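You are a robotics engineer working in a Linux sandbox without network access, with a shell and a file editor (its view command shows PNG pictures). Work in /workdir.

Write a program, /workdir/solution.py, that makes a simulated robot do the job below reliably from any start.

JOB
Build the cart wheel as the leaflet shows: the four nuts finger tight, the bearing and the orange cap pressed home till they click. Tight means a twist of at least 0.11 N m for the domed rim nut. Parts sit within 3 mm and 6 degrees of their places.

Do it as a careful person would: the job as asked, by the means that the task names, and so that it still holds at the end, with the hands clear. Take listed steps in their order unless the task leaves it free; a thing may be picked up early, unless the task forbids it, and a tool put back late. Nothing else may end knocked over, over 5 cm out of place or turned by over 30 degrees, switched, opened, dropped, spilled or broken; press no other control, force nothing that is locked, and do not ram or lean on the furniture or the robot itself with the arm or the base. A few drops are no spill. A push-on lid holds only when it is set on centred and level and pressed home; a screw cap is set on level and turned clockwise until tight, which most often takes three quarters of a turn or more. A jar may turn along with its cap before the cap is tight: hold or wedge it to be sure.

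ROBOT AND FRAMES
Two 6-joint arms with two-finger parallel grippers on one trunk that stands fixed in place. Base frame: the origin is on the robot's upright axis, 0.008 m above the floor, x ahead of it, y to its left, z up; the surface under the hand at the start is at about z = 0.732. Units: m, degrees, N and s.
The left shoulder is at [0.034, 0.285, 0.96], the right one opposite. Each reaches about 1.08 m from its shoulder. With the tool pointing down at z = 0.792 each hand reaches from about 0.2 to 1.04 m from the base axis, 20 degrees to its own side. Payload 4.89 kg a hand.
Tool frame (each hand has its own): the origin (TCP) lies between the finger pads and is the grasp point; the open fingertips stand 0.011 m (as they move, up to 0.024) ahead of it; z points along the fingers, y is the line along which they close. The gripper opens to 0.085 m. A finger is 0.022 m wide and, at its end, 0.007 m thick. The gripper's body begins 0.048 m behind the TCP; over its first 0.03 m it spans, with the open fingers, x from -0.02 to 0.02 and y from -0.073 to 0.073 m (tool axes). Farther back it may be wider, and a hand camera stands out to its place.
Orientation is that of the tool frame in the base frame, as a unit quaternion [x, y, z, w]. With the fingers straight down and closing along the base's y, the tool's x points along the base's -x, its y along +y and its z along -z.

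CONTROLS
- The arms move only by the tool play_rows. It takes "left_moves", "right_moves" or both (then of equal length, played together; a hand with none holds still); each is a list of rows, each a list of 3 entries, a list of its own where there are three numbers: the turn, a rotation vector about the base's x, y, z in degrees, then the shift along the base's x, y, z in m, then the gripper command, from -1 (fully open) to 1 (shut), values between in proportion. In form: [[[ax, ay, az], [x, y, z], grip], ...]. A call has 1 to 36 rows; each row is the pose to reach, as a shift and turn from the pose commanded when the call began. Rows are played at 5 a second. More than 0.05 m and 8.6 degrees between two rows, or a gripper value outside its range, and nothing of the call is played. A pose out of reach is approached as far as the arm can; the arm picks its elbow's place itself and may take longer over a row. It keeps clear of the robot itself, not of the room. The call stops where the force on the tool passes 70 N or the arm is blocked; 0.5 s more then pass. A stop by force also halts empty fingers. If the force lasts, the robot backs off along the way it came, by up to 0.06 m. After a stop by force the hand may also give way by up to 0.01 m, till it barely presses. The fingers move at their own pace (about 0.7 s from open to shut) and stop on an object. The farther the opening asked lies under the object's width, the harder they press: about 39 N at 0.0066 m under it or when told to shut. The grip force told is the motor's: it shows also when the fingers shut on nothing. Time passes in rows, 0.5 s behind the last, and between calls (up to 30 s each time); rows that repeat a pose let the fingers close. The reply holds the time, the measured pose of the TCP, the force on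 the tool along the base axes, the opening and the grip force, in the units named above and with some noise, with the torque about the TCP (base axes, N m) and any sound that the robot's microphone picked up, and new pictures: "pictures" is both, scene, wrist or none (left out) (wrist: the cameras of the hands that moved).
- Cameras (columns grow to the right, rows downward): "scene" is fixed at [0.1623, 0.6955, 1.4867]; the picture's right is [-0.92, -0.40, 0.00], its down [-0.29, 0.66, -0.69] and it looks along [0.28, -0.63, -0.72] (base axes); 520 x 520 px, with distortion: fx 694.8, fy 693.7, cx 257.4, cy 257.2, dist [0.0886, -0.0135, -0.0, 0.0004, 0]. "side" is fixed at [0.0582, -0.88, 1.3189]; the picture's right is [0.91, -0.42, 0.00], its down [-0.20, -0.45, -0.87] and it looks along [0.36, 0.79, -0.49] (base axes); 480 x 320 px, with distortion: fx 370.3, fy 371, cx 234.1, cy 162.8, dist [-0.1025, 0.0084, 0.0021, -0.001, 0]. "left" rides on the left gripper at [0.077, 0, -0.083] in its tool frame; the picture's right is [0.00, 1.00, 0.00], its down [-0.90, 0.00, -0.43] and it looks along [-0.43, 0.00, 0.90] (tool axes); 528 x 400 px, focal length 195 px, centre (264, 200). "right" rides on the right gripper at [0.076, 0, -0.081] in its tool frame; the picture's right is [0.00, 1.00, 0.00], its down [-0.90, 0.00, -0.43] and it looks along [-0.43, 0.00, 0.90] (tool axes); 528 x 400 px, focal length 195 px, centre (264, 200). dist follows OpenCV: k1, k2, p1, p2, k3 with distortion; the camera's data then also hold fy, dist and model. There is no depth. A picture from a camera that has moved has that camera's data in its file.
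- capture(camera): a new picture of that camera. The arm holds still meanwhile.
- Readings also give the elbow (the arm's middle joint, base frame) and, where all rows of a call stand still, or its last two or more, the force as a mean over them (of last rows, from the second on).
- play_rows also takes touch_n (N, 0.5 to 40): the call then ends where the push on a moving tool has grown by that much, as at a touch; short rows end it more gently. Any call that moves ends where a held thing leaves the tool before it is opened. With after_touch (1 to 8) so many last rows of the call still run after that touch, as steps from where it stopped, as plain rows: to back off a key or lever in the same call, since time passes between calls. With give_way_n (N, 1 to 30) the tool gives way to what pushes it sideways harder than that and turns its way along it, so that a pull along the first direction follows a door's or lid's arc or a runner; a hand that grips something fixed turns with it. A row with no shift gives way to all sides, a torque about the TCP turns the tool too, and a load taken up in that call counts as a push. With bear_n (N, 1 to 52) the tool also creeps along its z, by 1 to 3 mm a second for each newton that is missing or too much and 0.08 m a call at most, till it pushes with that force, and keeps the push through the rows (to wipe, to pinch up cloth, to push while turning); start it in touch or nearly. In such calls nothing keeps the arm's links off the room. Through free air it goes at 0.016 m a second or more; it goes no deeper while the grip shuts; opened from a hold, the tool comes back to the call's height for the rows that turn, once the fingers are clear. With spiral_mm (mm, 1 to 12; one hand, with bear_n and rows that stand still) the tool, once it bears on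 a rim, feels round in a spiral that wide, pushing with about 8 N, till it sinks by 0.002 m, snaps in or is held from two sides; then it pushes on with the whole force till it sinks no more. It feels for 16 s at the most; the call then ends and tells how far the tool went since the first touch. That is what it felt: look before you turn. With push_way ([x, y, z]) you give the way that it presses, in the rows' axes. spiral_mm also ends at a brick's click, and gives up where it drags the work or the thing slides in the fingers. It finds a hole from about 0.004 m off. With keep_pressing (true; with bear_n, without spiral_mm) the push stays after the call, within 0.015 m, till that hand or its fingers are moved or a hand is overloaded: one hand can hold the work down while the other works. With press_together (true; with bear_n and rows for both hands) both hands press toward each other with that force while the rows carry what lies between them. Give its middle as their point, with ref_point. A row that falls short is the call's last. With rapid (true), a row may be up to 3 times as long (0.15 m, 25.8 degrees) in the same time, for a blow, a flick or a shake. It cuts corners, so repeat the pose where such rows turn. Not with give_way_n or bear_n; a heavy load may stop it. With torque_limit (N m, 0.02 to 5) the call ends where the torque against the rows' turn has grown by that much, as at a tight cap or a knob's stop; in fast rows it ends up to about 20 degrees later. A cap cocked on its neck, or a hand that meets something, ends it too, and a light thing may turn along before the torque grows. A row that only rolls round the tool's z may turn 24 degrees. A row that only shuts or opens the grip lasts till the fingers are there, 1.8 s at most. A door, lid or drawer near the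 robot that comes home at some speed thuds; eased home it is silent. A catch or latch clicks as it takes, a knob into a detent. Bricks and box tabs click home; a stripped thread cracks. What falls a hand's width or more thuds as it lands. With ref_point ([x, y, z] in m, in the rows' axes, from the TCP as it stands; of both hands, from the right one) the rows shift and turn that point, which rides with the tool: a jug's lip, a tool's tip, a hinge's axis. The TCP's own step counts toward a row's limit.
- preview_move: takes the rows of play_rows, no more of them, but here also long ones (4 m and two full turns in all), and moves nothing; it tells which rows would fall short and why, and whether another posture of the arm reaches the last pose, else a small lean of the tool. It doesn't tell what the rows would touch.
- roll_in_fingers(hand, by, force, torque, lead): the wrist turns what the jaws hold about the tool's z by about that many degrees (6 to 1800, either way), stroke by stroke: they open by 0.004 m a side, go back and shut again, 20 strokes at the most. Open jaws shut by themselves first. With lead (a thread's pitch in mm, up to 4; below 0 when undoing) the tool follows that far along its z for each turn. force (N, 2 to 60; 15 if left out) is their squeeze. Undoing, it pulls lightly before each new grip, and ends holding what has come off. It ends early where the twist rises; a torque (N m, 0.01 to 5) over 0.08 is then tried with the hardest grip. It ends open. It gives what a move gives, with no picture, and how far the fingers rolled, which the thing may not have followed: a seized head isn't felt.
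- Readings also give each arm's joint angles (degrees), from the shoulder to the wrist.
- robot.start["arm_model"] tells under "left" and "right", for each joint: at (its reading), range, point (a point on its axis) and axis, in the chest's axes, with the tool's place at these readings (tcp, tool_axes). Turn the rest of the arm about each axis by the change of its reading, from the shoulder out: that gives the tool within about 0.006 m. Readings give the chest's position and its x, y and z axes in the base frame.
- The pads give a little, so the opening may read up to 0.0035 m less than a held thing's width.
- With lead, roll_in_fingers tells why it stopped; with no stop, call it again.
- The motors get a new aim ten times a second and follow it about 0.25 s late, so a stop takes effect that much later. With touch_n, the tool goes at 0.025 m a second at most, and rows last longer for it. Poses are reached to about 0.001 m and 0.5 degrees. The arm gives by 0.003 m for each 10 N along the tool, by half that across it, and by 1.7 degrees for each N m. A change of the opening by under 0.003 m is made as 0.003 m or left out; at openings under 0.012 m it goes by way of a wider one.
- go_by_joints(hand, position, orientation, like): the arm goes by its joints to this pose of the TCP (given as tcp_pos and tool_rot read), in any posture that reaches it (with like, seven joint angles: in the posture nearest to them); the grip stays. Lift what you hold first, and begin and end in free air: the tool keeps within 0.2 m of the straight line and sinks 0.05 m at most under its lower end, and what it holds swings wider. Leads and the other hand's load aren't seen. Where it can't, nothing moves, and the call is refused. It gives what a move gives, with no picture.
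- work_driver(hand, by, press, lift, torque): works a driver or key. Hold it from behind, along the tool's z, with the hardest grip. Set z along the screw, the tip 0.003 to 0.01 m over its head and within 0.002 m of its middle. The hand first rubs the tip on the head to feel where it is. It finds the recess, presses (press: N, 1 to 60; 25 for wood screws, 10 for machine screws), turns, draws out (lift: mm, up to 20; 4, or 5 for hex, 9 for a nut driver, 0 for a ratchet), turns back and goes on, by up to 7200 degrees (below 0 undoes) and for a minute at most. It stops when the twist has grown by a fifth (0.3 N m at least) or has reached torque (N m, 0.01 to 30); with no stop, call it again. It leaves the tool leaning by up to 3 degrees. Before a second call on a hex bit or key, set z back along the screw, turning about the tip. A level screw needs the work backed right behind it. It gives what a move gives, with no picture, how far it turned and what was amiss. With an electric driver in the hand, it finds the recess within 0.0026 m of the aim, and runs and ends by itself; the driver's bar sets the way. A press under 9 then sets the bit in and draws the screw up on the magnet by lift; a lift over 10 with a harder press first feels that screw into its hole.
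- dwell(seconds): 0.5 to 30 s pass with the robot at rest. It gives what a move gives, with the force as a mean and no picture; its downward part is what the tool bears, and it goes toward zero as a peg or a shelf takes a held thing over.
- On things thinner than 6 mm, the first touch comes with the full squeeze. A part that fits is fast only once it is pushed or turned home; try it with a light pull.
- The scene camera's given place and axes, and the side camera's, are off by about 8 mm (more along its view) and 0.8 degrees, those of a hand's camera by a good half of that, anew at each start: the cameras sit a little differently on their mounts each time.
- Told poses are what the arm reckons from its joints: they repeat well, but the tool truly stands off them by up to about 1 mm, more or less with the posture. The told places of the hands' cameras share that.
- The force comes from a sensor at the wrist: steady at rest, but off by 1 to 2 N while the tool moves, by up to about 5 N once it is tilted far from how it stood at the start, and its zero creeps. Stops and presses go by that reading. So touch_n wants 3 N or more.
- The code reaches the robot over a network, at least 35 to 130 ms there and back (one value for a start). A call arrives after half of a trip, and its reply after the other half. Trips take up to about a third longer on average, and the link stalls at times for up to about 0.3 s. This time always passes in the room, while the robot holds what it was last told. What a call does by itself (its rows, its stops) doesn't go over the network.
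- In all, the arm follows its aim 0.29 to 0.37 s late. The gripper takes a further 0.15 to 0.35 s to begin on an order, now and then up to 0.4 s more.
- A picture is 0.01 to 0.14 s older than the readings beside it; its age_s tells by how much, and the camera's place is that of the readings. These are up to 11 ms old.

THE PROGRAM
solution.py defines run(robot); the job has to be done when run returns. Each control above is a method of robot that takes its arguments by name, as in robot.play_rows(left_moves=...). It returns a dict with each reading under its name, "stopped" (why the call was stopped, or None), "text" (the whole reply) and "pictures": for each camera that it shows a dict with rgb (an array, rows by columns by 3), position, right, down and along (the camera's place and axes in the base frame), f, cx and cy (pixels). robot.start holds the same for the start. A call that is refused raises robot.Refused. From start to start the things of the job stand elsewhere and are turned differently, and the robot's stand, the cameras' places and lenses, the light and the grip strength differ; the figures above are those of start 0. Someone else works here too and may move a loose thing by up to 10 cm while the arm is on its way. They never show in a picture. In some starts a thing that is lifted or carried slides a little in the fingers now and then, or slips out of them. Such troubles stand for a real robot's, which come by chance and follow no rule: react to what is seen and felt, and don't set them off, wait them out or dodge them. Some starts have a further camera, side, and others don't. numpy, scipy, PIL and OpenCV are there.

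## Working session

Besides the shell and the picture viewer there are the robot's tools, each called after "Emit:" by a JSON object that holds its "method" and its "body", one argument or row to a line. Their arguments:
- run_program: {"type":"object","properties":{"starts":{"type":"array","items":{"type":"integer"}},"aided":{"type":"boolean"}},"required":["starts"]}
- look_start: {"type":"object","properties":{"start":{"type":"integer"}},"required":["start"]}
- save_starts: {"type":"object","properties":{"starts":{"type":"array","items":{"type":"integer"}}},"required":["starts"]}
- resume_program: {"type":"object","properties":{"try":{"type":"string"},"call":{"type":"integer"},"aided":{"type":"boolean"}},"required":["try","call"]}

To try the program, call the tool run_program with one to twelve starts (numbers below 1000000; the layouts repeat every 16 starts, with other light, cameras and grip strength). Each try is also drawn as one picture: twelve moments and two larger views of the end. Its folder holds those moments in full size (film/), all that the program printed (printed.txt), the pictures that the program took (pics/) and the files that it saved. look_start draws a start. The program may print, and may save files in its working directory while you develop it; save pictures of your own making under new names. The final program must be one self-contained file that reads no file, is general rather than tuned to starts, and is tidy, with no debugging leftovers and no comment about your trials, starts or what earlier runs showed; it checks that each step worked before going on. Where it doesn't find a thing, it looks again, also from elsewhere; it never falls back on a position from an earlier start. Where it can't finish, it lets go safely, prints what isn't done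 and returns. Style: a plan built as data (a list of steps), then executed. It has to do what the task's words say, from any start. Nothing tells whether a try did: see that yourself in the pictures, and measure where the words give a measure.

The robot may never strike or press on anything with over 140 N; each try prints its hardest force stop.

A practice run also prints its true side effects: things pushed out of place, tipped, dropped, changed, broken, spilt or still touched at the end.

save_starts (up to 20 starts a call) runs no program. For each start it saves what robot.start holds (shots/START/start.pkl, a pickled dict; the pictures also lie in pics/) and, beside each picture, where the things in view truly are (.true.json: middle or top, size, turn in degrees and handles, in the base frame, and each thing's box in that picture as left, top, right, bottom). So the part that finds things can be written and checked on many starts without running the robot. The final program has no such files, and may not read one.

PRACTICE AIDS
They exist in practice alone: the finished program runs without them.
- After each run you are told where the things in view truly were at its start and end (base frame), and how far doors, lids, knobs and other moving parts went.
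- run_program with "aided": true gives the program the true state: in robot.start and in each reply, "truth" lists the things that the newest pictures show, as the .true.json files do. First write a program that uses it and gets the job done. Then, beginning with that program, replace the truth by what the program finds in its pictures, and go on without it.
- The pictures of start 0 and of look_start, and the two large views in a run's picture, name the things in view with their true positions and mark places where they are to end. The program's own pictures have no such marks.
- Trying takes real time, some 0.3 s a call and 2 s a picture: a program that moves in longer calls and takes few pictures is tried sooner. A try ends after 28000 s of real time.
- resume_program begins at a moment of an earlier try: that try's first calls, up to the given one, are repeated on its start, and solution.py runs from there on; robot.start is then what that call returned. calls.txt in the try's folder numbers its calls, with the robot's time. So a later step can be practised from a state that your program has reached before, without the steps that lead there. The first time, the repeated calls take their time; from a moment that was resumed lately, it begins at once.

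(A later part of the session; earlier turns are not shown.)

Emit:
{"method": "run_program", "body": {
  "starts": [4019,5000,5001,5002,5003,5004,5005,5006,5007,5008,5009,5010]
}}

```text
start 4019: the program ran to its end; ended at 1230 s after 656 calls; force stops 0; side effects: none; picture: runs/065_start4019/film.png
truly, at the start (base frame, m): flat-free tyre middle [0.718, 0.361, 0.775], turned -125.0 degrees; rim face plate middle [0.843, -0.207, 0.756], turned -64.0 degrees; bearing spacer tube middle [0.896, -0.357, 0.77], turned 171.0 degrees; rim washer middle [0.619, 0.123, 0.759], turned -84.0 degrees; rim washer middle [0.625, 0.061, 0.759], turned -84.0 degrees; rim washer middle [0.632, 0.0, 0.759], turned -84.0 degrees; rim washer middle [0.638, -0.062, 0.759], turned -84.0 degrees; wheel bearing middle [0.926, -0.442, 0.743], turned -141.0 degrees; hub dust cap middle [0.719, -0.486, 0.743], turned 11.0 degrees; domed rim nut middle [0.589, -0.112, 0.743], turned -145.0 degrees; domed rim nut middle [0.858, -0.439, 0.743], turned -41.0 degrees; domed rim nut middle [0.699, -0.089, 0.755], turned -173.0 degrees; domed rim nut middle [0.674, -0.368, 0.755], turned -83.0 degrees; wheel rim middle [0.757, 0.031, 0.787], turned -84.0 degrees; cart wheel kit board middle [0.757, 0.031, 0.753], turned -84.0 degrees
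truly, at the end (base frame, m): flat-free tyre middle [0.756, 0.032, 0.778], turned 144.0 degrees; rim face plate middle [0.756, 0.032, 0.812], turned -86.0 degrees; bearing spacer tube middle [0.757, 0.032, 0.792], turned -144.0 degrees; rim washer middle [0.721, -0.009, 0.809], turned -25.0 degrees; rim washer middle [0.716, 0.067, 0.809], turned -124.0 degrees; rim washer middle [0.792, 0.073, 0.809], turned -31.0 degrees; wheel bearing middle [0.756, 0.032, 0.82], turned -137.0 degrees; hub dust cap middle [0.756, 0.032, 0.826], turned 26.0 degrees; domed rim nut middle [0.721, -0.009, 0.818], turned 173.0 degrees; domed rim nut middle [0.798, -0.003, 0.818], turned 31.0 degrees; domed rim nut middle [0.792, 0.073, 0.818], turned -5.0 degrees; domed rim nut middle [0.715, 0.067, 0.818], turned -5.0 degrees
The wheel is built.

start 5000: the program ran to its end; ended at 1254 s after 653 calls; force stops 0; side effects: none; picture: runs/065_start5000/film.png
truly, at the start (base frame, m): flat-free tyre middle [0.435, 0.258, 0.776], turned -167.0 degrees; rim face plate middle [0.581, -0.255, 0.756], turned -68.0 degrees; bearing spacer tube middle [0.507, -0.394, 0.77], turned -76.0 degrees; rim washer middle [0.377, 0.087, 0.759], turned -88.0 degrees; rim washer middle [0.379, 0.025, 0.759], turned -88.0 degrees; rim washer middle [0.382, -0.037, 0.759], turned -88.0 degrees; rim washer middle [0.385, -0.099, 0.759], turned -88.0 degrees; wheel bearing middle [0.57, -0.477, 0.744], turned -158.0 degrees; hub dust cap middle [0.364, -0.312, 0.755], turned -38.0 degrees; domed rim nut middle [0.325, -0.116, 0.744], turned -118.0 degrees; domed rim nut middle [0.374, -0.371, 0.756], turned 46.0 degrees; domed rim nut middle [0.514, -0.12, 0.756],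 turned -136.0 degrees; domed rim nut middle [0.421, -0.462, 0.744], turned -87.0 degrees; wheel rim middle [0.509, -0.013, 0.787], turned -88.0 degrees; cart wheel kit board middle [0.509, -0.013, 0.753], turned -88.0 degrees; cart wheel leaflet middle [0.865, 0.0, 0.87], turned -79.0 degrees
truly, at the end (base frame, m): flat-free tyre middle [0.508, -0.013, 0.778], turned 116.0 degrees; rim face plate middle [0.509, -0.013, 0.812], turned -88.0 degrees; bearing spacer tube middle [0.509, -0.013, 0.792], turned -70.0 degrees; rim washer middle [0.473, -0.053, 0.809], turned -28.0 degrees; rim washer middle [0.469, 0.024, 0.809], turned -95.0 degrees; rim washer middle [0.546, 0.026, 0.809], turned -96.0 degrees; rim washer middle [0.549, -0.05, 0.809], turned -163.0 degrees; wheel bearing middle [0.509, -0.013, 0.821], turned -140.0 degrees; hub dust cap middle [0.509, -0.013, 0.826], turned -38.0 degrees; domed rim nut middle [0.472, -0.052, 0.819], turned -126.0 degrees; domed rim nut middle [0.469, 0.024, 0.819], turned 2.0 degrees; domed rim nut middle [0.546, 0.027, 0.819], turned 2.0 degrees; domed rim nut middle [0.548, -0.05, 0.819], turned 171.0 degrees
The wheel is built.

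start 5001: the program ran to its end; ended at 1402 s after 741 calls; force stops 0; side effects: none; picture: runs/065_start5001/film.png
truly, at the start (base frame, m): flat-free tyre middle [0.463, 0.343, 0.788], turned -66.0 degrees; rim face plate middle [0.599, -0.233, 0.769], turned -66.0 degrees; bearing spacer tube middle [0.689, -0.444, 0.771], turned 76.0 degrees; rim washer middle [0.385, 0.103, 0.772], turned -86.0 degrees; rim washer middle [0.389, 0.041, 0.772], turned -86.0 degrees; rim washer middle [0.393, -0.021, 0.772], turned -86.0 degrees; rim washer middle [0.398, -0.083, 0.772], turned -86.0 degrees; wheel bearing middle [0.599, -0.454, 0.756], turned -94.0 degrees; hub dust cap middle [0.391, -0.256, 0.768], turned 66.0 degrees; domed rim nut middle [0.446, -0.161, 0.768], turned -11.0 degrees; domed rim nut middle [0.449, -0.238, 0.768], turned 78.0 degrees; domed rim nut middle [0.457, -0.108, 0.768], turned -44.0 degrees; domed rim nut middle [0.528, -0.485, 0.756], turned -58.0 degrees; wheel rim middle [0.52, 0.007, 0.8], turned -86.0 degrees; cart wheel kit board middle [0.52, 0.007, 0.766], turned -86.0 degrees; cart wheel leaflet middle [0.811, 0.112, 0.882], turned -88.0 degrees
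truly, at the end (base frame, m): flat-free tyre middle [0.519, 0.007, 0.791], turned -153.0 degrees; rim face plate middle [0.521, 0.007, 0.825], turned -86.0 degrees; bearing spacer tube middle [0.521, 0.007, 0.805], turned 51.0 degrees; rim washer middle [0.485, -0.034, 0.822], turned -26.0 degrees; rim washer middle [0.479, 0.042, 0.822], turned -94.0 degrees; rim washer middle [0.556, 0.047, 0.822], turned -94.0 degrees; rim washer middle [0.561, -0.029, 0.822], turned -146.0 degrees; wheel bearing middle [0.52, 0.007, 0.833], turned -102.0 degrees; hub dust cap middle [0.52, 0.007, 0.839], turned 66.0 degrees; domed rim nut middle [0.555, 0.048, 0.831], turned 4.0 degrees; domed rim nut middle [0.485, -0.034, 0.831], turned 16.0 degrees; domed rim nut middle [0.479, 0.042, 0.831], turned 4.0 degrees; domed rim nut middle [0.561, -0.029, 0.831], turned -36.0 degrees
the nut slipped out of the fingers
the nut slipped out of the fingers
the nut slipped out of the fingers
the spacer tube slipped out of the fingers
The wheel is built.

start 5002: the program ran to its end; ended at 1464 s after 785 calls; force stops 0; side effects: none; picture: runs/065_start5002/film.png
truly, at the start (base frame, m): flat-free tyre middle [0.516, 0.29, 0.788], turned -17.0 degrees; rim face plate middle [0.526, -0.277, 0.769], turned -72.0 degrees; bearing spacer tube middle [0.518, -0.44, 0.783], turned 36.0 degrees; rim washer middle [0.352, 0.081, 0.772], turned -92.0 degrees; rim washer middle [0.349, 0.019, 0.772], turned -92.0 degrees; rim washer middle [0.346, -0.043, 0.772], turned -92.0 degrees; rim washer middle [0.344, -0.105, 0.772], turned -92.0 degrees; wheel bearing middle [0.317, -0.281, 0.768], turned -166.0 degrees; hub dust cap middle [0.652, -0.519, 0.756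], turned 177.0 degrees; domed rim nut middle [0.366, -0.173, 0.768], turned 110.0 degrees; domed rim nut middle [0.303, -0.435, 0.768], turned 53.0 degrees; domed rim nut middle [0.323, -0.162, 0.768], turned -54.0 degrees; domed rim nut middle [0.319, -0.339, 0.768], turned 124.0 degrees; wheel rim middle [0.475, -0.029, 0.8], turned -92.0 degrees; cart wheel kit board middle [0.475, -0.029, 0.766], turned -92.0 degrees; cart wheel leaflet middle [0.823, -0.092, 0.882], turned -110.0 degrees
truly, at the end (base frame, m): flat-free tyre middle [0.474, -0.028, 0.791], turned -94.0 degrees; rim face plate middle [0.476, -0.029, 0.825], turned -93.0 degrees; bearing spacer tube middle [0.475, -0.029, 0.805], turned 51.0 degrees; rim washer middle [0.436, -0.065, 0.822], turned -153.0 degrees; rim washer middle [0.44, 0.011, 0.822], turned -101.0 degrees; rim washer middle [0.515, 0.008, 0.822], turned -85.0 degrees; rim washer middle [0.512, -0.069, 0.822], turned -153.0 degrees; wheel bearing middle [0.475, -0.029, 0.833], turned -165.0 degrees; hub dust cap middle [0.475, -0.029, 0.839], turned 148.0 degrees; domed rim nut middle [0.515, 0.007, 0.831], turned 3.0 degrees; domed rim nut middle [0.511, -0.069, 0.831], turned -11.0 degrees; domed rim nut middle [0.435, -0.065, 0.831], turned -4.0 degrees; domed rim nut middle [0.439, 0.012, 0.831], turned 0.0 degrees
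the right hand fell short of its aim
the right hand fell short of its aim
The wheel is built.

start 5003: the program ran to its end; ended at 1247 s after 654 calls; force stops 0; side effects: none; picture: runs/065_start5003/film.png
truly, at the start (base frame, m): flat-free tyre middle [0.395, 0.259, 0.78], turned -1.0 degrees; rim face plate middle [0.553, -0.278, 0.761], turned -64.0 degrees; bearing spacer tube middle [0.342, -0.391, 0.775], turned -157.0 degrees; rim washer middle [0.33, 0.052, 0.764], turned -84.0 degrees; rim washer middle [0.336, -0.01, 0.764], turned -84.0 degrees; rim washer middle [0.342, -0.071, 0.764], turned -84.0 degrees; rim washer middle [0.348, -0.133, 0.764], turned -84.0 degrees; wheel bearing middle [0.653, -0.493, 0.748], turned -131.0 degrees; hub dust cap middle [0.496, -0.493, 0.748], turned -82.0 degrees; domed rim nut middle [0.393, -0.178, 0.76], turned 173.0 degrees; domed rim nut middle [0.596, -0.432, 0.76], turned -176.0 degrees; domed rim nut middle [0.338, -0.172, 0.76], turned 28.0 degrees; domed rim nut middle [0.419, -0.341, 0.76], turned -69.0 degrees; wheel rim middle [0.468, -0.04, 0.792], turned -84.0 degrees; cart wheel kit board middle [0.468, -0.04, 0.758], turned -84.0 degrees; cart wheel leaflet middle [0.802, -0.041, 0.874], turned -72.0 degrees
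truly, at the end (base frame, m): flat-free tyre middle [0.469, -0.04, 0.783], turned -64.0 degrees; rim face plate middle [0.468, -0.04, 0.817], turned -86.0 degrees; bearing spacer tube middle [0.468, -0.04, 0.797], turned -147.0 degrees; rim washer middle [0.433, -0.081, 0.814], turned -25.0 degrees; rim washer middle [0.427, -0.006, 0.814], turned -92.0 degrees; rim washer middle [0.499, 0.019, 0.814], turned -93.0 degrees; rim washer middle [0.509, -0.075, 0.814], turned -160.0 degrees; wheel bearing middle [0.468, -0.04, 0.825], turned -115.0 degrees; hub dust cap middle [0.468, -0.04, 0.831], turned -98.0 degrees; domed rim nut middle [0.503, 0.001, 0.821], turned 154.0 degrees; domed rim nut middle [0.509, -0.075, 0.823], turned -7.0 degrees; domed rim nut middle [0.433, -0.081, 0.823], turned -4.0 degrees; domed rim nut middle [0.427, -0.005, 0.823], turned 66.0 degrees
the fingers met something on their way to the tyre
The wheel is built.

start 5004: the program ran to its end; ended at 1264 s after 635 calls; force stops 0; side effects: none; picture: runs/065_start5004/film.png
truly, at the start (base frame, m): flat-free tyre middle [0.611, 0.291, 0.773], turned 68.0 degrees; rim face plate middle [0.777, -0.303, 0.754], turned -165.0 degrees; bearing spacer tube middle [0.687, -0.48, 0.756], turned -156.0 degrees; rim washer middle [0.585, 0.065, 0.757], turned -85.0 degrees; rim washer middle [0.59, 0.004, 0.757], turned -85.0 degrees; rim washer middle [0.596, -0.058, 0.757], turned -85.0 degrees; rim washer middle [0.601, -0.12, 0.757], turned -85.0 degrees; wheel bearing middle [0.771, -0.511, 0.741], turned -19.0 degrees; hub dust cap middle [0.611, -0.368, 0.753], turned -84.0 degrees; domed rim nut middle [0.567, -0.231, 0.741], turned -34.0 degrees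; domed rim nut middle [0.908, -0.472, 0.741], turned -75.0 degrees; domed rim nut middle [0.642, -0.219, 0.753], turned -39.0 degrees; domed rim nut middle [0.612, -0.288, 0.753], turned 75.0 degrees; wheel rim middle [0.722, -0.028, 0.785], turned -85.0 degrees; cart wheel kit board middle [0.722, -0.028, 0.751], turned -85.0 degrees
truly, at the end (base frame, m): flat-free tyre middle [0.721, -0.029, 0.776], turned -7.0 degrees; rim face plate middle [0.722, -0.029, 0.81], turned -175.0 degrees; bearing spacer tube middle [0.721, -0.029, 0.79], turned -147.0 degrees; rim washer middle [0.68, 0.007, 0.807], turned -71.0 degrees; rim washer middle [0.756, 0.012, 0.807], turned -49.0 degrees; rim washer middle [0.687, -0.071, 0.807], turned -94.0 degrees; rim washer middle [0.763, -0.064, 0.807], turned -146.0 degrees; wheel bearing middle [0.722, -0.029, 0.818], turned -5.0 degrees; hub dust cap middle [0.722, -0.029, 0.824], turned -83.0 degrees; domed rim nut middle [0.687, -0.07, 0.816], turned -87.0 degrees; domed rim nut middle [0.763, -0.063, 0.816], turned 42.0 degrees; domed rim nut middle [0.756, 0.013, 0.816], turned -11.0 degrees; domed rim nut middle [0.68, 0.006, 0.816], turned -9.0 degrees
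The wheel is built.

start 5005: the program ran to its end; ended at 1230 s after 634 calls; force stops 0; side effects: none; picture: runs/065_start5005/film.png
truly, at the start (base frame, m): flat-free tyre middle [0.51, 0.383, 0.768], turned 122.0 degrees; rim face plate middle [0.694, -0.138, 0.749], turned 99.0 degrees; bearing spacer tube middle [0.473, -0.247, 0.763], turned 159.0 degrees; rim washer middle [0.455, 0.174, 0.752], turned -83.0 degrees; rim washer middle [0.462, 0.113, 0.752], turned -83.0 degrees; rim washer middle [0.469, 0.051, 0.752], turned -83.0 degrees; rim washer middle [0.476, -0.01, 0.752], turned -83.0 degrees; wheel bearing middle [0.78, -0.304, 0.749], turned -9.0 degrees; hub dust cap middle [0.681, -0.407, 0.736], turned -40.0 degrees; domed rim nut middle [0.466, -0.288, 0.737], turned 139.0 degrees; domed rim nut middle [0.595, -0.406, 0.737], turned -53.0 degrees; domed rim nut middle [0.495, -0.066, 0.749], turned -64.0 degrees; domed rim nut middle [0.548, -0.249, 0.749], turned -102.0 degrees; wheel rim middle [0.594, 0.085, 0.78], turned -83.0 degrees; cart wheel kit board middle [0.594, 0.085, 0.746], turned -83.0 degrees; cart wheel leaflet middle [0.91, 0.062, 0.863], turned -81.0 degrees
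truly, at the end (base frame, m): flat-free tyre middle [0.594, 0.085, 0.771], turned 32.0 degrees; rim face plate middle [0.595, 0.084, 0.805], turned 97.0 degrees; bearing spacer tube middle [0.594, 0.084, 0.785], turned 160.0 degrees; rim washer middle [0.56, 0.042, 0.802], turned -9.0 degrees; rim washer middle [0.552, 0.118, 0.802], turned -77.0 degrees; rim washer middle [0.627, 0.127, 0.802], turned -77.0 degrees; rim washer middle [0.637, 0.051, 0.802], turned -144.0 degrees; wheel bearing middle [0.594, 0.085, 0.814], turned -27.0 degrees; hub dust cap middle [0.594, 0.085, 0.819], turned -29.0 degrees; domed rim nut middle [0.552, 0.118, 0.812], turned 7.0 degrees; domed rim nut middle [0.636, 0.051, 0.812], turned -8.0 degrees; domed rim nut middle [0.628, 0.127, 0.812], turned 65.0 degrees; domed rim nut middle [0.561, 0.042, 0.812], turned 4.0 degrees
the tyre is not down on the rim
The wheel is built.

start 5006: the program ran to its end; ended at 1213 s after 641 calls; force stops 0; side effects: none; picture: runs/065_start5006/film.png
truly, at the start (base frame, m): flat-free tyre middle [0.496, 0.259, 0.787], turned 14.0 degrees; rim face plate middle [0.672, -0.257, 0.768], turned -64.0 degrees; bearing spacer tube middle [0.552, -0.489, 0.77], turned 169.0 degrees; rim washer middle [0.444, 0.069, 0.771], turned -84.0 degrees; rim washer middle [0.451, 0.008, 0.771], turned -84.0 degrees; rim washer middle [0.458, -0.054, 0.771], turned -84.0 degrees; rim washer middle [0.465, -0.115, 0.771], turned -84.0 degrees; wheel bearing middle [0.647, -0.413, 0.767], turned -94.0 degrees; hub dust cap middle [0.519, -0.281, 0.767], turned 104.0 degrees; domed rim nut middle [0.527, -0.164, 0.767], turned 125.0 degrees; domed rim nut middle [0.541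, -0.34, 0.767], turned 105.0 degrees; domed rim nut middle [0.483, -0.233, 0.769], turned -58.0 degrees; domed rim nut middle [0.466, -0.398, 0.767], turned -33.0 degrees; wheel rim middle [0.583, -0.021, 0.799], turned -84.0 degrees; cart wheel kit board middle [0.583, -0.021, 0.765], turned -84.0 degrees; cart wheel leaflet middle [0.903, 0.054, 0.882], turned -73.0 degrees
truly, at the end (base frame, m): flat-free tyre middle [0.582, -0.021, 0.79], turned -31.0 degrees; rim face plate middle [0.583, -0.021, 0.824], turned -84.0 degrees; bearing spacer tube middle [0.584, -0.021, 0.804], turned 174.0 degrees; rim washer middle [0.55, -0.063, 0.821], turned -24.0 degrees; rim washer middle [0.542, 0.013, 0.821], turned -92.0 degrees; rim washer middle [0.617, 0.022, 0.821], turned -92.0 degrees; rim washer middle [0.626, -0.055, 0.821], turned -144.0 degrees; wheel bearing middle [0.583, -0.021, 0.832], turned -76.0 degrees; hub dust cap middle [0.583, -0.021, 0.838], turned 104.0 degrees; domed rim nut middle [0.617, 0.021, 0.83], turned -3.0 degrees; domed rim nut middle [0.541, 0.013, 0.83], turned -1.0 degrees; domed rim nut middle [0.549, -0.063, 0.83], turned 112.0 degrees; domed rim nut middle [0.625, -0.054, 0.83], turned -11.0 degrees
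the fingers met something on their way to the tyre
The wheel is built.

start 5007: the program ran to its end; ended at 1213 s after 634 calls; force stops 0; side effects: none; picture: runs/065_start5007/film.png
truly, at the start (base frame, m): flat-free tyre middle [0.369, 0.373, 0.778], turned -85.0 degrees; rim face plate middle [0.526, -0.158, 0.759], turned -67.0 degrees; bearing spacer tube middle [0.317, -0.286, 0.773], turned -160.0 degrees; rim washer middle [0.315, 0.18, 0.762], turned -87.0 degrees; rim washer middle [0.319, 0.119, 0.762], turned -87.0 degrees; rim washer middle [0.323, 0.057, 0.762], turned -87.0 degrees; rim washer middle [0.327, -0.005, 0.762], turned -87.0 degrees; wheel bearing middle [0.637, -0.372, 0.746], turned 71.0 degrees; hub dust cap middle [0.386, -0.326, 0.758], turned -21.0 degrees; domed rim nut middle [0.385, -0.065, 0.758], turned 74.0 degrees; domed rim nut middle [0.367, -0.235, 0.758], turned -120.0 degrees; domed rim nut middle [0.305, -0.129, 0.758], turned 152.0 degrees; domed rim nut middle [0.439, -0.343, 0.758], turned -6.0 degrees; wheel rim middle [0.449, 0.083, 0.79], turned -87.0 degrees; cart wheel kit board middle [0.449, 0.083, 0.756], turned -87.0 degrees; cart wheel leaflet middle [0.81, 0.065, 0.872], turned -96.0 degrees
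truly, at the end (base frame, m): flat-free tyre middle [0.449, 0.083, 0.781], turned -177.0 degrees; rim face plate middle [0.45, 0.083, 0.815], turned -87.0 degrees; bearing spacer tube middle [0.451, 0.084, 0.795], turned -160.0 degrees; rim washer middle [0.41, 0.12, 0.812], turned -58.0 degrees; rim washer middle [0.486, 0.123, 0.812], turned -171.0 degrees; rim washer middle [0.414, 0.043, 0.812], turned -80.0 degrees; wheel bearing middle [0.45, 0.083, 0.823], turned 115.0 degrees; hub dust cap middle [0.45, 0.083, 0.829], turned 9.0 degrees; domed rim nut middle [0.486, 0.123, 0.821], turned -35.0 degrees
The wheel is built.

start 5008: the program ran to its end; ended at 1238 s after 628 calls; force stops 0; side effects: none; picture: runs/065_start5008/film.png
truly, at the start (base frame, m): flat-free tyre middle [0.442, 0.24, 0.778], turned 180.0 degrees; rim face plate middle [0.493, -0.259, 0.758], turned -68.0 degrees; bearing spacer tube middle [0.558, -0.4, 0.773], turned -3.0 degrees; rim washer middle [0.292, 0.085, 0.761], turned -88.0 degrees; rim washer middle [0.294, 0.023, 0.761], turned -88.0 degrees; rim washer middle [0.296, -0.039, 0.761], turned -88.0 degrees; rim washer middle [0.298, -0.101, 0.761], turned -88.0 degrees; wheel bearing middle [0.565, -0.452, 0.752], turned -81.0 degrees; hub dust cap middle [0.384, -0.435, 0.758], turned 38.0 degrees; domed rim nut middle [0.253, -0.152, 0.746], turned -94.0 degrees; domed rim nut middle [0.301, -0.39, 0.758], turned 109.0 degrees; domed rim nut middle [0.327, -0.178, 0.758], turned 1.0 degrees; domed rim nut middle [0.34, -0.358, 0.758], turned -19.0 degrees; wheel rim middle [0.423, -0.016, 0.789], turned -88.0 degrees; cart wheel leaflet middle [0.771, -0.018, 0.872], turned -94.0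 degrees; cart wheel kit board middle [0.423, -0.016, 0.755], turned -88.0 degrees
truly, at the end (base frame, m): flat-free tyre middle [0.423, -0.017, 0.781], turned 106.0 degrees; rim face plate middle [0.424, -0.016, 0.814], turned -88.0 degrees; bearing spacer tube middle [0.423, -0.016, 0.795], turned 31.0 degrees; rim washer middle [0.387, -0.055, 0.811], turned -148.0 degrees; rim washer middle [0.384, 0.021, 0.811], turned -81.0 degrees; rim washer middle [0.46, 0.024, 0.811], turned -80.0 degrees; rim washer middle [0.464, -0.052, 0.811], turned -148.0 degrees; hub dust cap middle [0.423, -0.016, 0.828], turned 68.0 degrees; domed rim nut middle [0.387, -0.056, 0.821], turned 2.0 degrees; domed rim nut middle [0.463, -0.053, 0.821], turned -21.0 degrees; domed rim nut middle [0.46, 0.024, 0.821], turned 2.0 degrees; domed rim nut middle [0.384, 0.021, 0.821], turned -50.0 degrees
The wheel is built.

start 5009: the program ran to its end; ended at 1327 s after 724 calls; force stops 1, the hardest at 146 N; side effects: none; picture: runs/065_start5009/film.png
truly, at the start (base frame, m): flat-free tyre middle [0.527, 0.362, 0.784], turned 14.0 degrees; rim face plate middle [0.603, -0.207, 0.765], turned -64.0 degrees; bearing spacer tube middle [0.434, -0.446, 0.756], turned 8.0 degrees; rim washer middle [0.38, 0.122, 0.768], turned -84.0 degrees; rim washer middle [0.386, 0.061, 0.768], turned -84.0 degrees; rim washer middle [0.392, -0.001, 0.768], turned -84.0 degrees; rim washer middle [0.398, -0.063, 0.768], turned -84.0 degrees; wheel bearing middle [0.665, -0.395, 0.759], turned 7.0 degrees; hub dust cap middle [0.512, -0.458, 0.752], turned 66.0 degrees; domed rim nut middle [0.377, -0.324, 0.752], turned 100.0 degrees; domed rim nut middle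 [0.401, -0.218, 0.764], turned 78.0 degrees; domed rim nut middle [0.453, -0.098, 0.764], turned -13.0 degrees; domed rim nut middle [0.41, -0.373, 0.764], turned 138.0 degrees; wheel rim middle [0.518, 0.03, 0.796], turned -84.0 degrees; cart wheel kit board middle [0.518, 0.03, 0.762], turned -84.0 degrees; cart wheel leaflet middle [0.825, 0.156, 0.878], turned -83.0 degrees
truly, at the end (base frame, m): flat-free tyre middle [0.517, 0.031, 0.787], turned -75.0 degrees; rim face plate middle [0.518, 0.031, 0.821], turned -175.0 degrees; bearing spacer tube middle [0.518, 0.03, 0.801], turned 24.0 degrees; rim washer middle [0.483, -0.011, 0.818], turned -25.0 degrees; rim washer middle [0.476, 0.065, 0.818], turned -94.0 degrees; rim washer middle [0.552, 0.073, 0.818], turned -119.0 degrees; rim washer middle [0.559, -0.003, 0.818], turned -160.0 degrees; wheel bearing middle [0.518, 0.031, 0.829], turned -8.0 degrees; hub dust cap middle [0.518, 0.031, 0.834], turned 99.0 degrees; domed rim nut middle [0.476, 0.065, 0.827], turned 3.0 degrees; domed rim nut middle [0.483, -0.011, 0.827], turned -2.0 degrees; domed rim nut middle [0.552, 0.073, 0.827], turned 3.0 degrees; domed rim nut middle [0.559, -0.003, 0.827], turned -2.0 degrees
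the face plate slipped out of the fingers
stopped in row 1 (right hand): the force on the tool passed its limit at 146 N (the readings are from after the stop); the commanded pose is now the measured one
The wheel is built.

start 5010: the program ran to its end; ended at 1237 s after 679 calls; force stops 0; side effects: none; picture: runs/065_start5010/film.png
truly, at the start (base frame, m): flat-free tyre middle [0.453, 0.233, 0.777], turned 84.0 degrees; rim face plate middle [0.604, -0.318, 0.758], turned -69.0 degrees; bearing spacer tube middle [0.578, -0.519, 0.76], turned -68.0 degrees; rim washer middle [0.406, 0.028, 0.761], turned -89.0 degrees; rim washer middle [0.407, -0.034, 0.761], turned -89.0 degrees; rim washer middle [0.409, -0.096, 0.761], turned -89.0 degrees; rim washer middle [0.41, -0.158, 0.761], turned -89.0 degrees; wheel bearing middle [0.673, -0.562, 0.745], turned 56.0 degrees; hub dust cap middle [0.431, -0.404, 0.757], turned 1.0 degrees; domed rim nut middle [0.411, -0.216, 0.757], turned 147.0 degrees; domed rim nut middle [0.44, -0.485, 0.757], turned -9.0 degrees; domed rim nut middle [0.414, -0.262, 0.757], turned -142.0 degrees; domed rim nut middle [0.39, -0.474, 0.757], turned 96.0 degrees; cart wheel leaflet middle [0.867, 0.062, 0.871], turned -100.0 degrees; wheel rim middle [0.536, -0.074, 0.789], turned -89.0 degrees; cart wheel kit board middle [0.536, -0.074, 0.755], turned -89.0 degrees
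truly, at the end (base frame, m): flat-free tyre middle [0.536, -0.072, 0.78], turned 6.0 degrees; rim face plate middle [0.537, -0.071, 0.814], turned -92.0 degrees; bearing spacer tube middle [0.537, -0.072, 0.794], turned -36.0 degrees; rim washer middle [0.498, -0.109, 0.811], turned -28.0 degrees; rim washer middle [0.5, -0.033, 0.811], turned -120.0 degrees; rim washer middle [0.588, -0.018, 0.811], turned -86.0 degrees; rim washer middle [0.574, -0.111, 0.811], turned -150.0 degrees; wheel bearing middle [0.537, -0.072, 0.822], turned 86.0 degrees; hub dust cap middle [0.537, -0.072, 0.827], turned 15.0 degrees; domed rim nut middle [0.576, -0.035, 0.818], turned 89.0 degrees; domed rim nut middle [0.574, -0.111, 0.82], turned 108.0 degrees; domed rim nut middle [0.498, -0.109, 0.82], turned -10.0 degrees; domed rim nut middle [0.5, -0.033, 0.82], turned -5.0 degrees
the washer slipped out of the fingers
the nut slipped out of the fingers
The wheel is built.
```

```bash
cd /workdir; ls runs | tail -15; cat runs/065_start5003/printed.txt; ls runs/065_start5003/pics | grep -v json | tr '\n' ' '; grep -n "def " src/f_job.py
```

```text
064_start4021
064_start4022
064_start4023
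065_start4019
065_start5000
065_start5001
065_start5002
065_start5003
065_start5004
065_start5005
065_start5006
065_start5007
065_start5008
065_start5009
065_start5010
the fingers met something on their way to the tyre
The wheel is built.
000_left.png 000_right.png 000_scene.png 000_side.png 005_right.png 006_right.png 007_right.png 009_right.png 010_right.png 013_right.png 015_right.png 017_right.png 020_right.png 022_right.png 024_right.png 027_right.png 036_left.png 038_left.png 041_left.png 043_left.png 045_left.png 048_left.png 050_left.png 053_left.png 054_left.png 055_left.png 058_left.png 059_left.png 060_left.png 065_right.png 067_right.png 068_right.png 070_right.png 072_right.png 073_right.png 075_right.png 078_right.png 080_right.png 083_right.png 085_right.png 088_right.png 090_right.png 093_right.png 094_right.png 095_right.png 098_right.png 099_right.png 100_right.png 102_right.png 104_right.png 105_right.png 107_right.png 108_right.png 110_right.png 112_right.png 113_right.png 114_right.png 131_right.png 132_right.png 133_right.png 135_right.png 137_right.png 138_right.png 154_right.png 155_right.png 156_right.png 158_right.png 159_right.png 161_right.png 177_right.png 179_right.png 180_right.png 182_right.png 184_right.png 186_right.png 189_right.png 193_left.png 194_left.png 195_left.png 202_left.png 203_left.png 204_left.png 206_left.png 208_left.png 209_left.png 231_right.png 233_right.png 234_right.png 236_right.png 237_right.png 238_right.png 253_right.png 254_right.png 256_right.png 258_right.png 259_right.png 260_right.png 276_right.png 277_right.png 278_right.png 282_right.png 283_right.png 284_right.png 299_right.png 300_right.png 301_right.png 306_right.png 307_right.png 308_right.png 324_right.png 326_right.png 327_right.png 331_right.png 332_right.png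 333_right.png 348_right.png 349_right.png 350_right.png 354_right.png 355_right.png 356_right.png 358_right.png 359_right.png 360_right.png 376_right.png 377_right.png 378_right.png 440_right.png 441_right.png 442_right.png 458_right.png 459_right.png 460_right.png 511_right.png 512_right.png 513_right.png 528_right.png 529_right.png 530_right.png 582_right.png 583_right.png 584_right.png 599_right.png 600_right.png 601_right.png 651_right.png 652_right.png 653_right.png 655_right.png 656_right.png 657_right.png 672_right.png 673_right.png 674_right.png 693_right.png 695_right.png 696_right.png 15:    def carried(self):
19:    def pose_for(self, foot, turn):
23:    def levelled(self, spin):
44:    def __init__(self, robot):
51:    def body(self, arm):
55:    def clearing(self, arm, axes, cruise=CRUISE):
59:    def lifted(self, arm, place, axes, cruise=CRUISE):
64:    def route(self, arm, place, axes, via=()):
80:    def travel(self, arm, place, axes, via=(), **options):
92:    def withdraw(self, arm):
98:    def make_way(self, arm):
104:    def owner(self, kind):
108:    def arm_for(self, point, kind=None):
113:    def cheapest(self, arm, options, purpose):
130:    def view_poses(self, arm, point, height, spread):
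143:    def views(self, point, height=0.14, spread=0.032, arm=None):
150:    def enough(self, look):
154:    def inspect(self, point, half=0.045):
179:    def grounded(self, part):
190:    def survey(self, spots):
203:    def sightings(self, shot, centre):
215:    def seek(self, wanted, near, sweeps):
229:    def guesses(self, worth_a_look, order):
239:    def find(self, kind, near):
245:    def find_big(self, kind):
258:    def close_in(self, kind, guess, height):
274:    def calibrate(self, arm):
293:    def measure_wheel(self):
307:    def measure_studs(self):
314:    def grip_frame(self, arm, part):
327:    def grasps(self, arm, part):
362:    def choose_grasp(self, arm, part):
372:    def close_on(self, arm, part):
388:    def slide(self, arm, part):
418:    def draw_out(self, arm, plate):
425:    def take(self, arm, part):
449:    def put_down(self, arm, turns, lying):
458:        def drawback(place):
487:    def hang_up(self, arm):
504:        def crowding(place, axes):
519:    def park(self, arm):
523:        def turns(place):
531:    def stand_up(self, arm):
535:        def turns(place):
542:    def fetch(self, kind):
558:    def offer(self, arm, foot, spins=range(-180, 180, 15), cost=lambda place, axes: 0):
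568:    def across_radius(self, place, axes):
572:    def off_gap(self, axes):
576:    def round_hub(self, arm, place):
585:    def insert(self, arm, place, axes, depth, enough, spiral=3, forces=(6, 6)):
594:    def feel_height(self, point, force=4, hover=0.015, opening=0.0):
606:    def press_home(self, kind):
622:    def take_back(self, kind, top):
630:    def find_rim(self):
652:    def calibrate_helper(self):
656:    def find_small_parts(self):
664:    def clear_tyre_seat(self):
679:    def fit_tyre(self):
696:    def fit_plate(self):
716:    def fit_washer(self, stud):
734:    def washers_on(self, seat):
744:    def fit_nut(self, stud):
758:    def nut_on(self, stud):
763:    def start_nut(self, stud):
774:    def screw_down(self, arm, grasp):
793:    def set_in_hub(self, kind, depth):
807:    def fell_into_seat(self, kind):
814:    def ring_score(self, middle, radius, play):
819:    def fit_tube(self):
822:    def fit_bearing(self):
826:    def fit_cap(self):
830:    def hands_clear(self):
833:    def recover(self):
850:    def give_up(self):
891:def carry_out(job, action, *arguments):
903:def run(robot):
```

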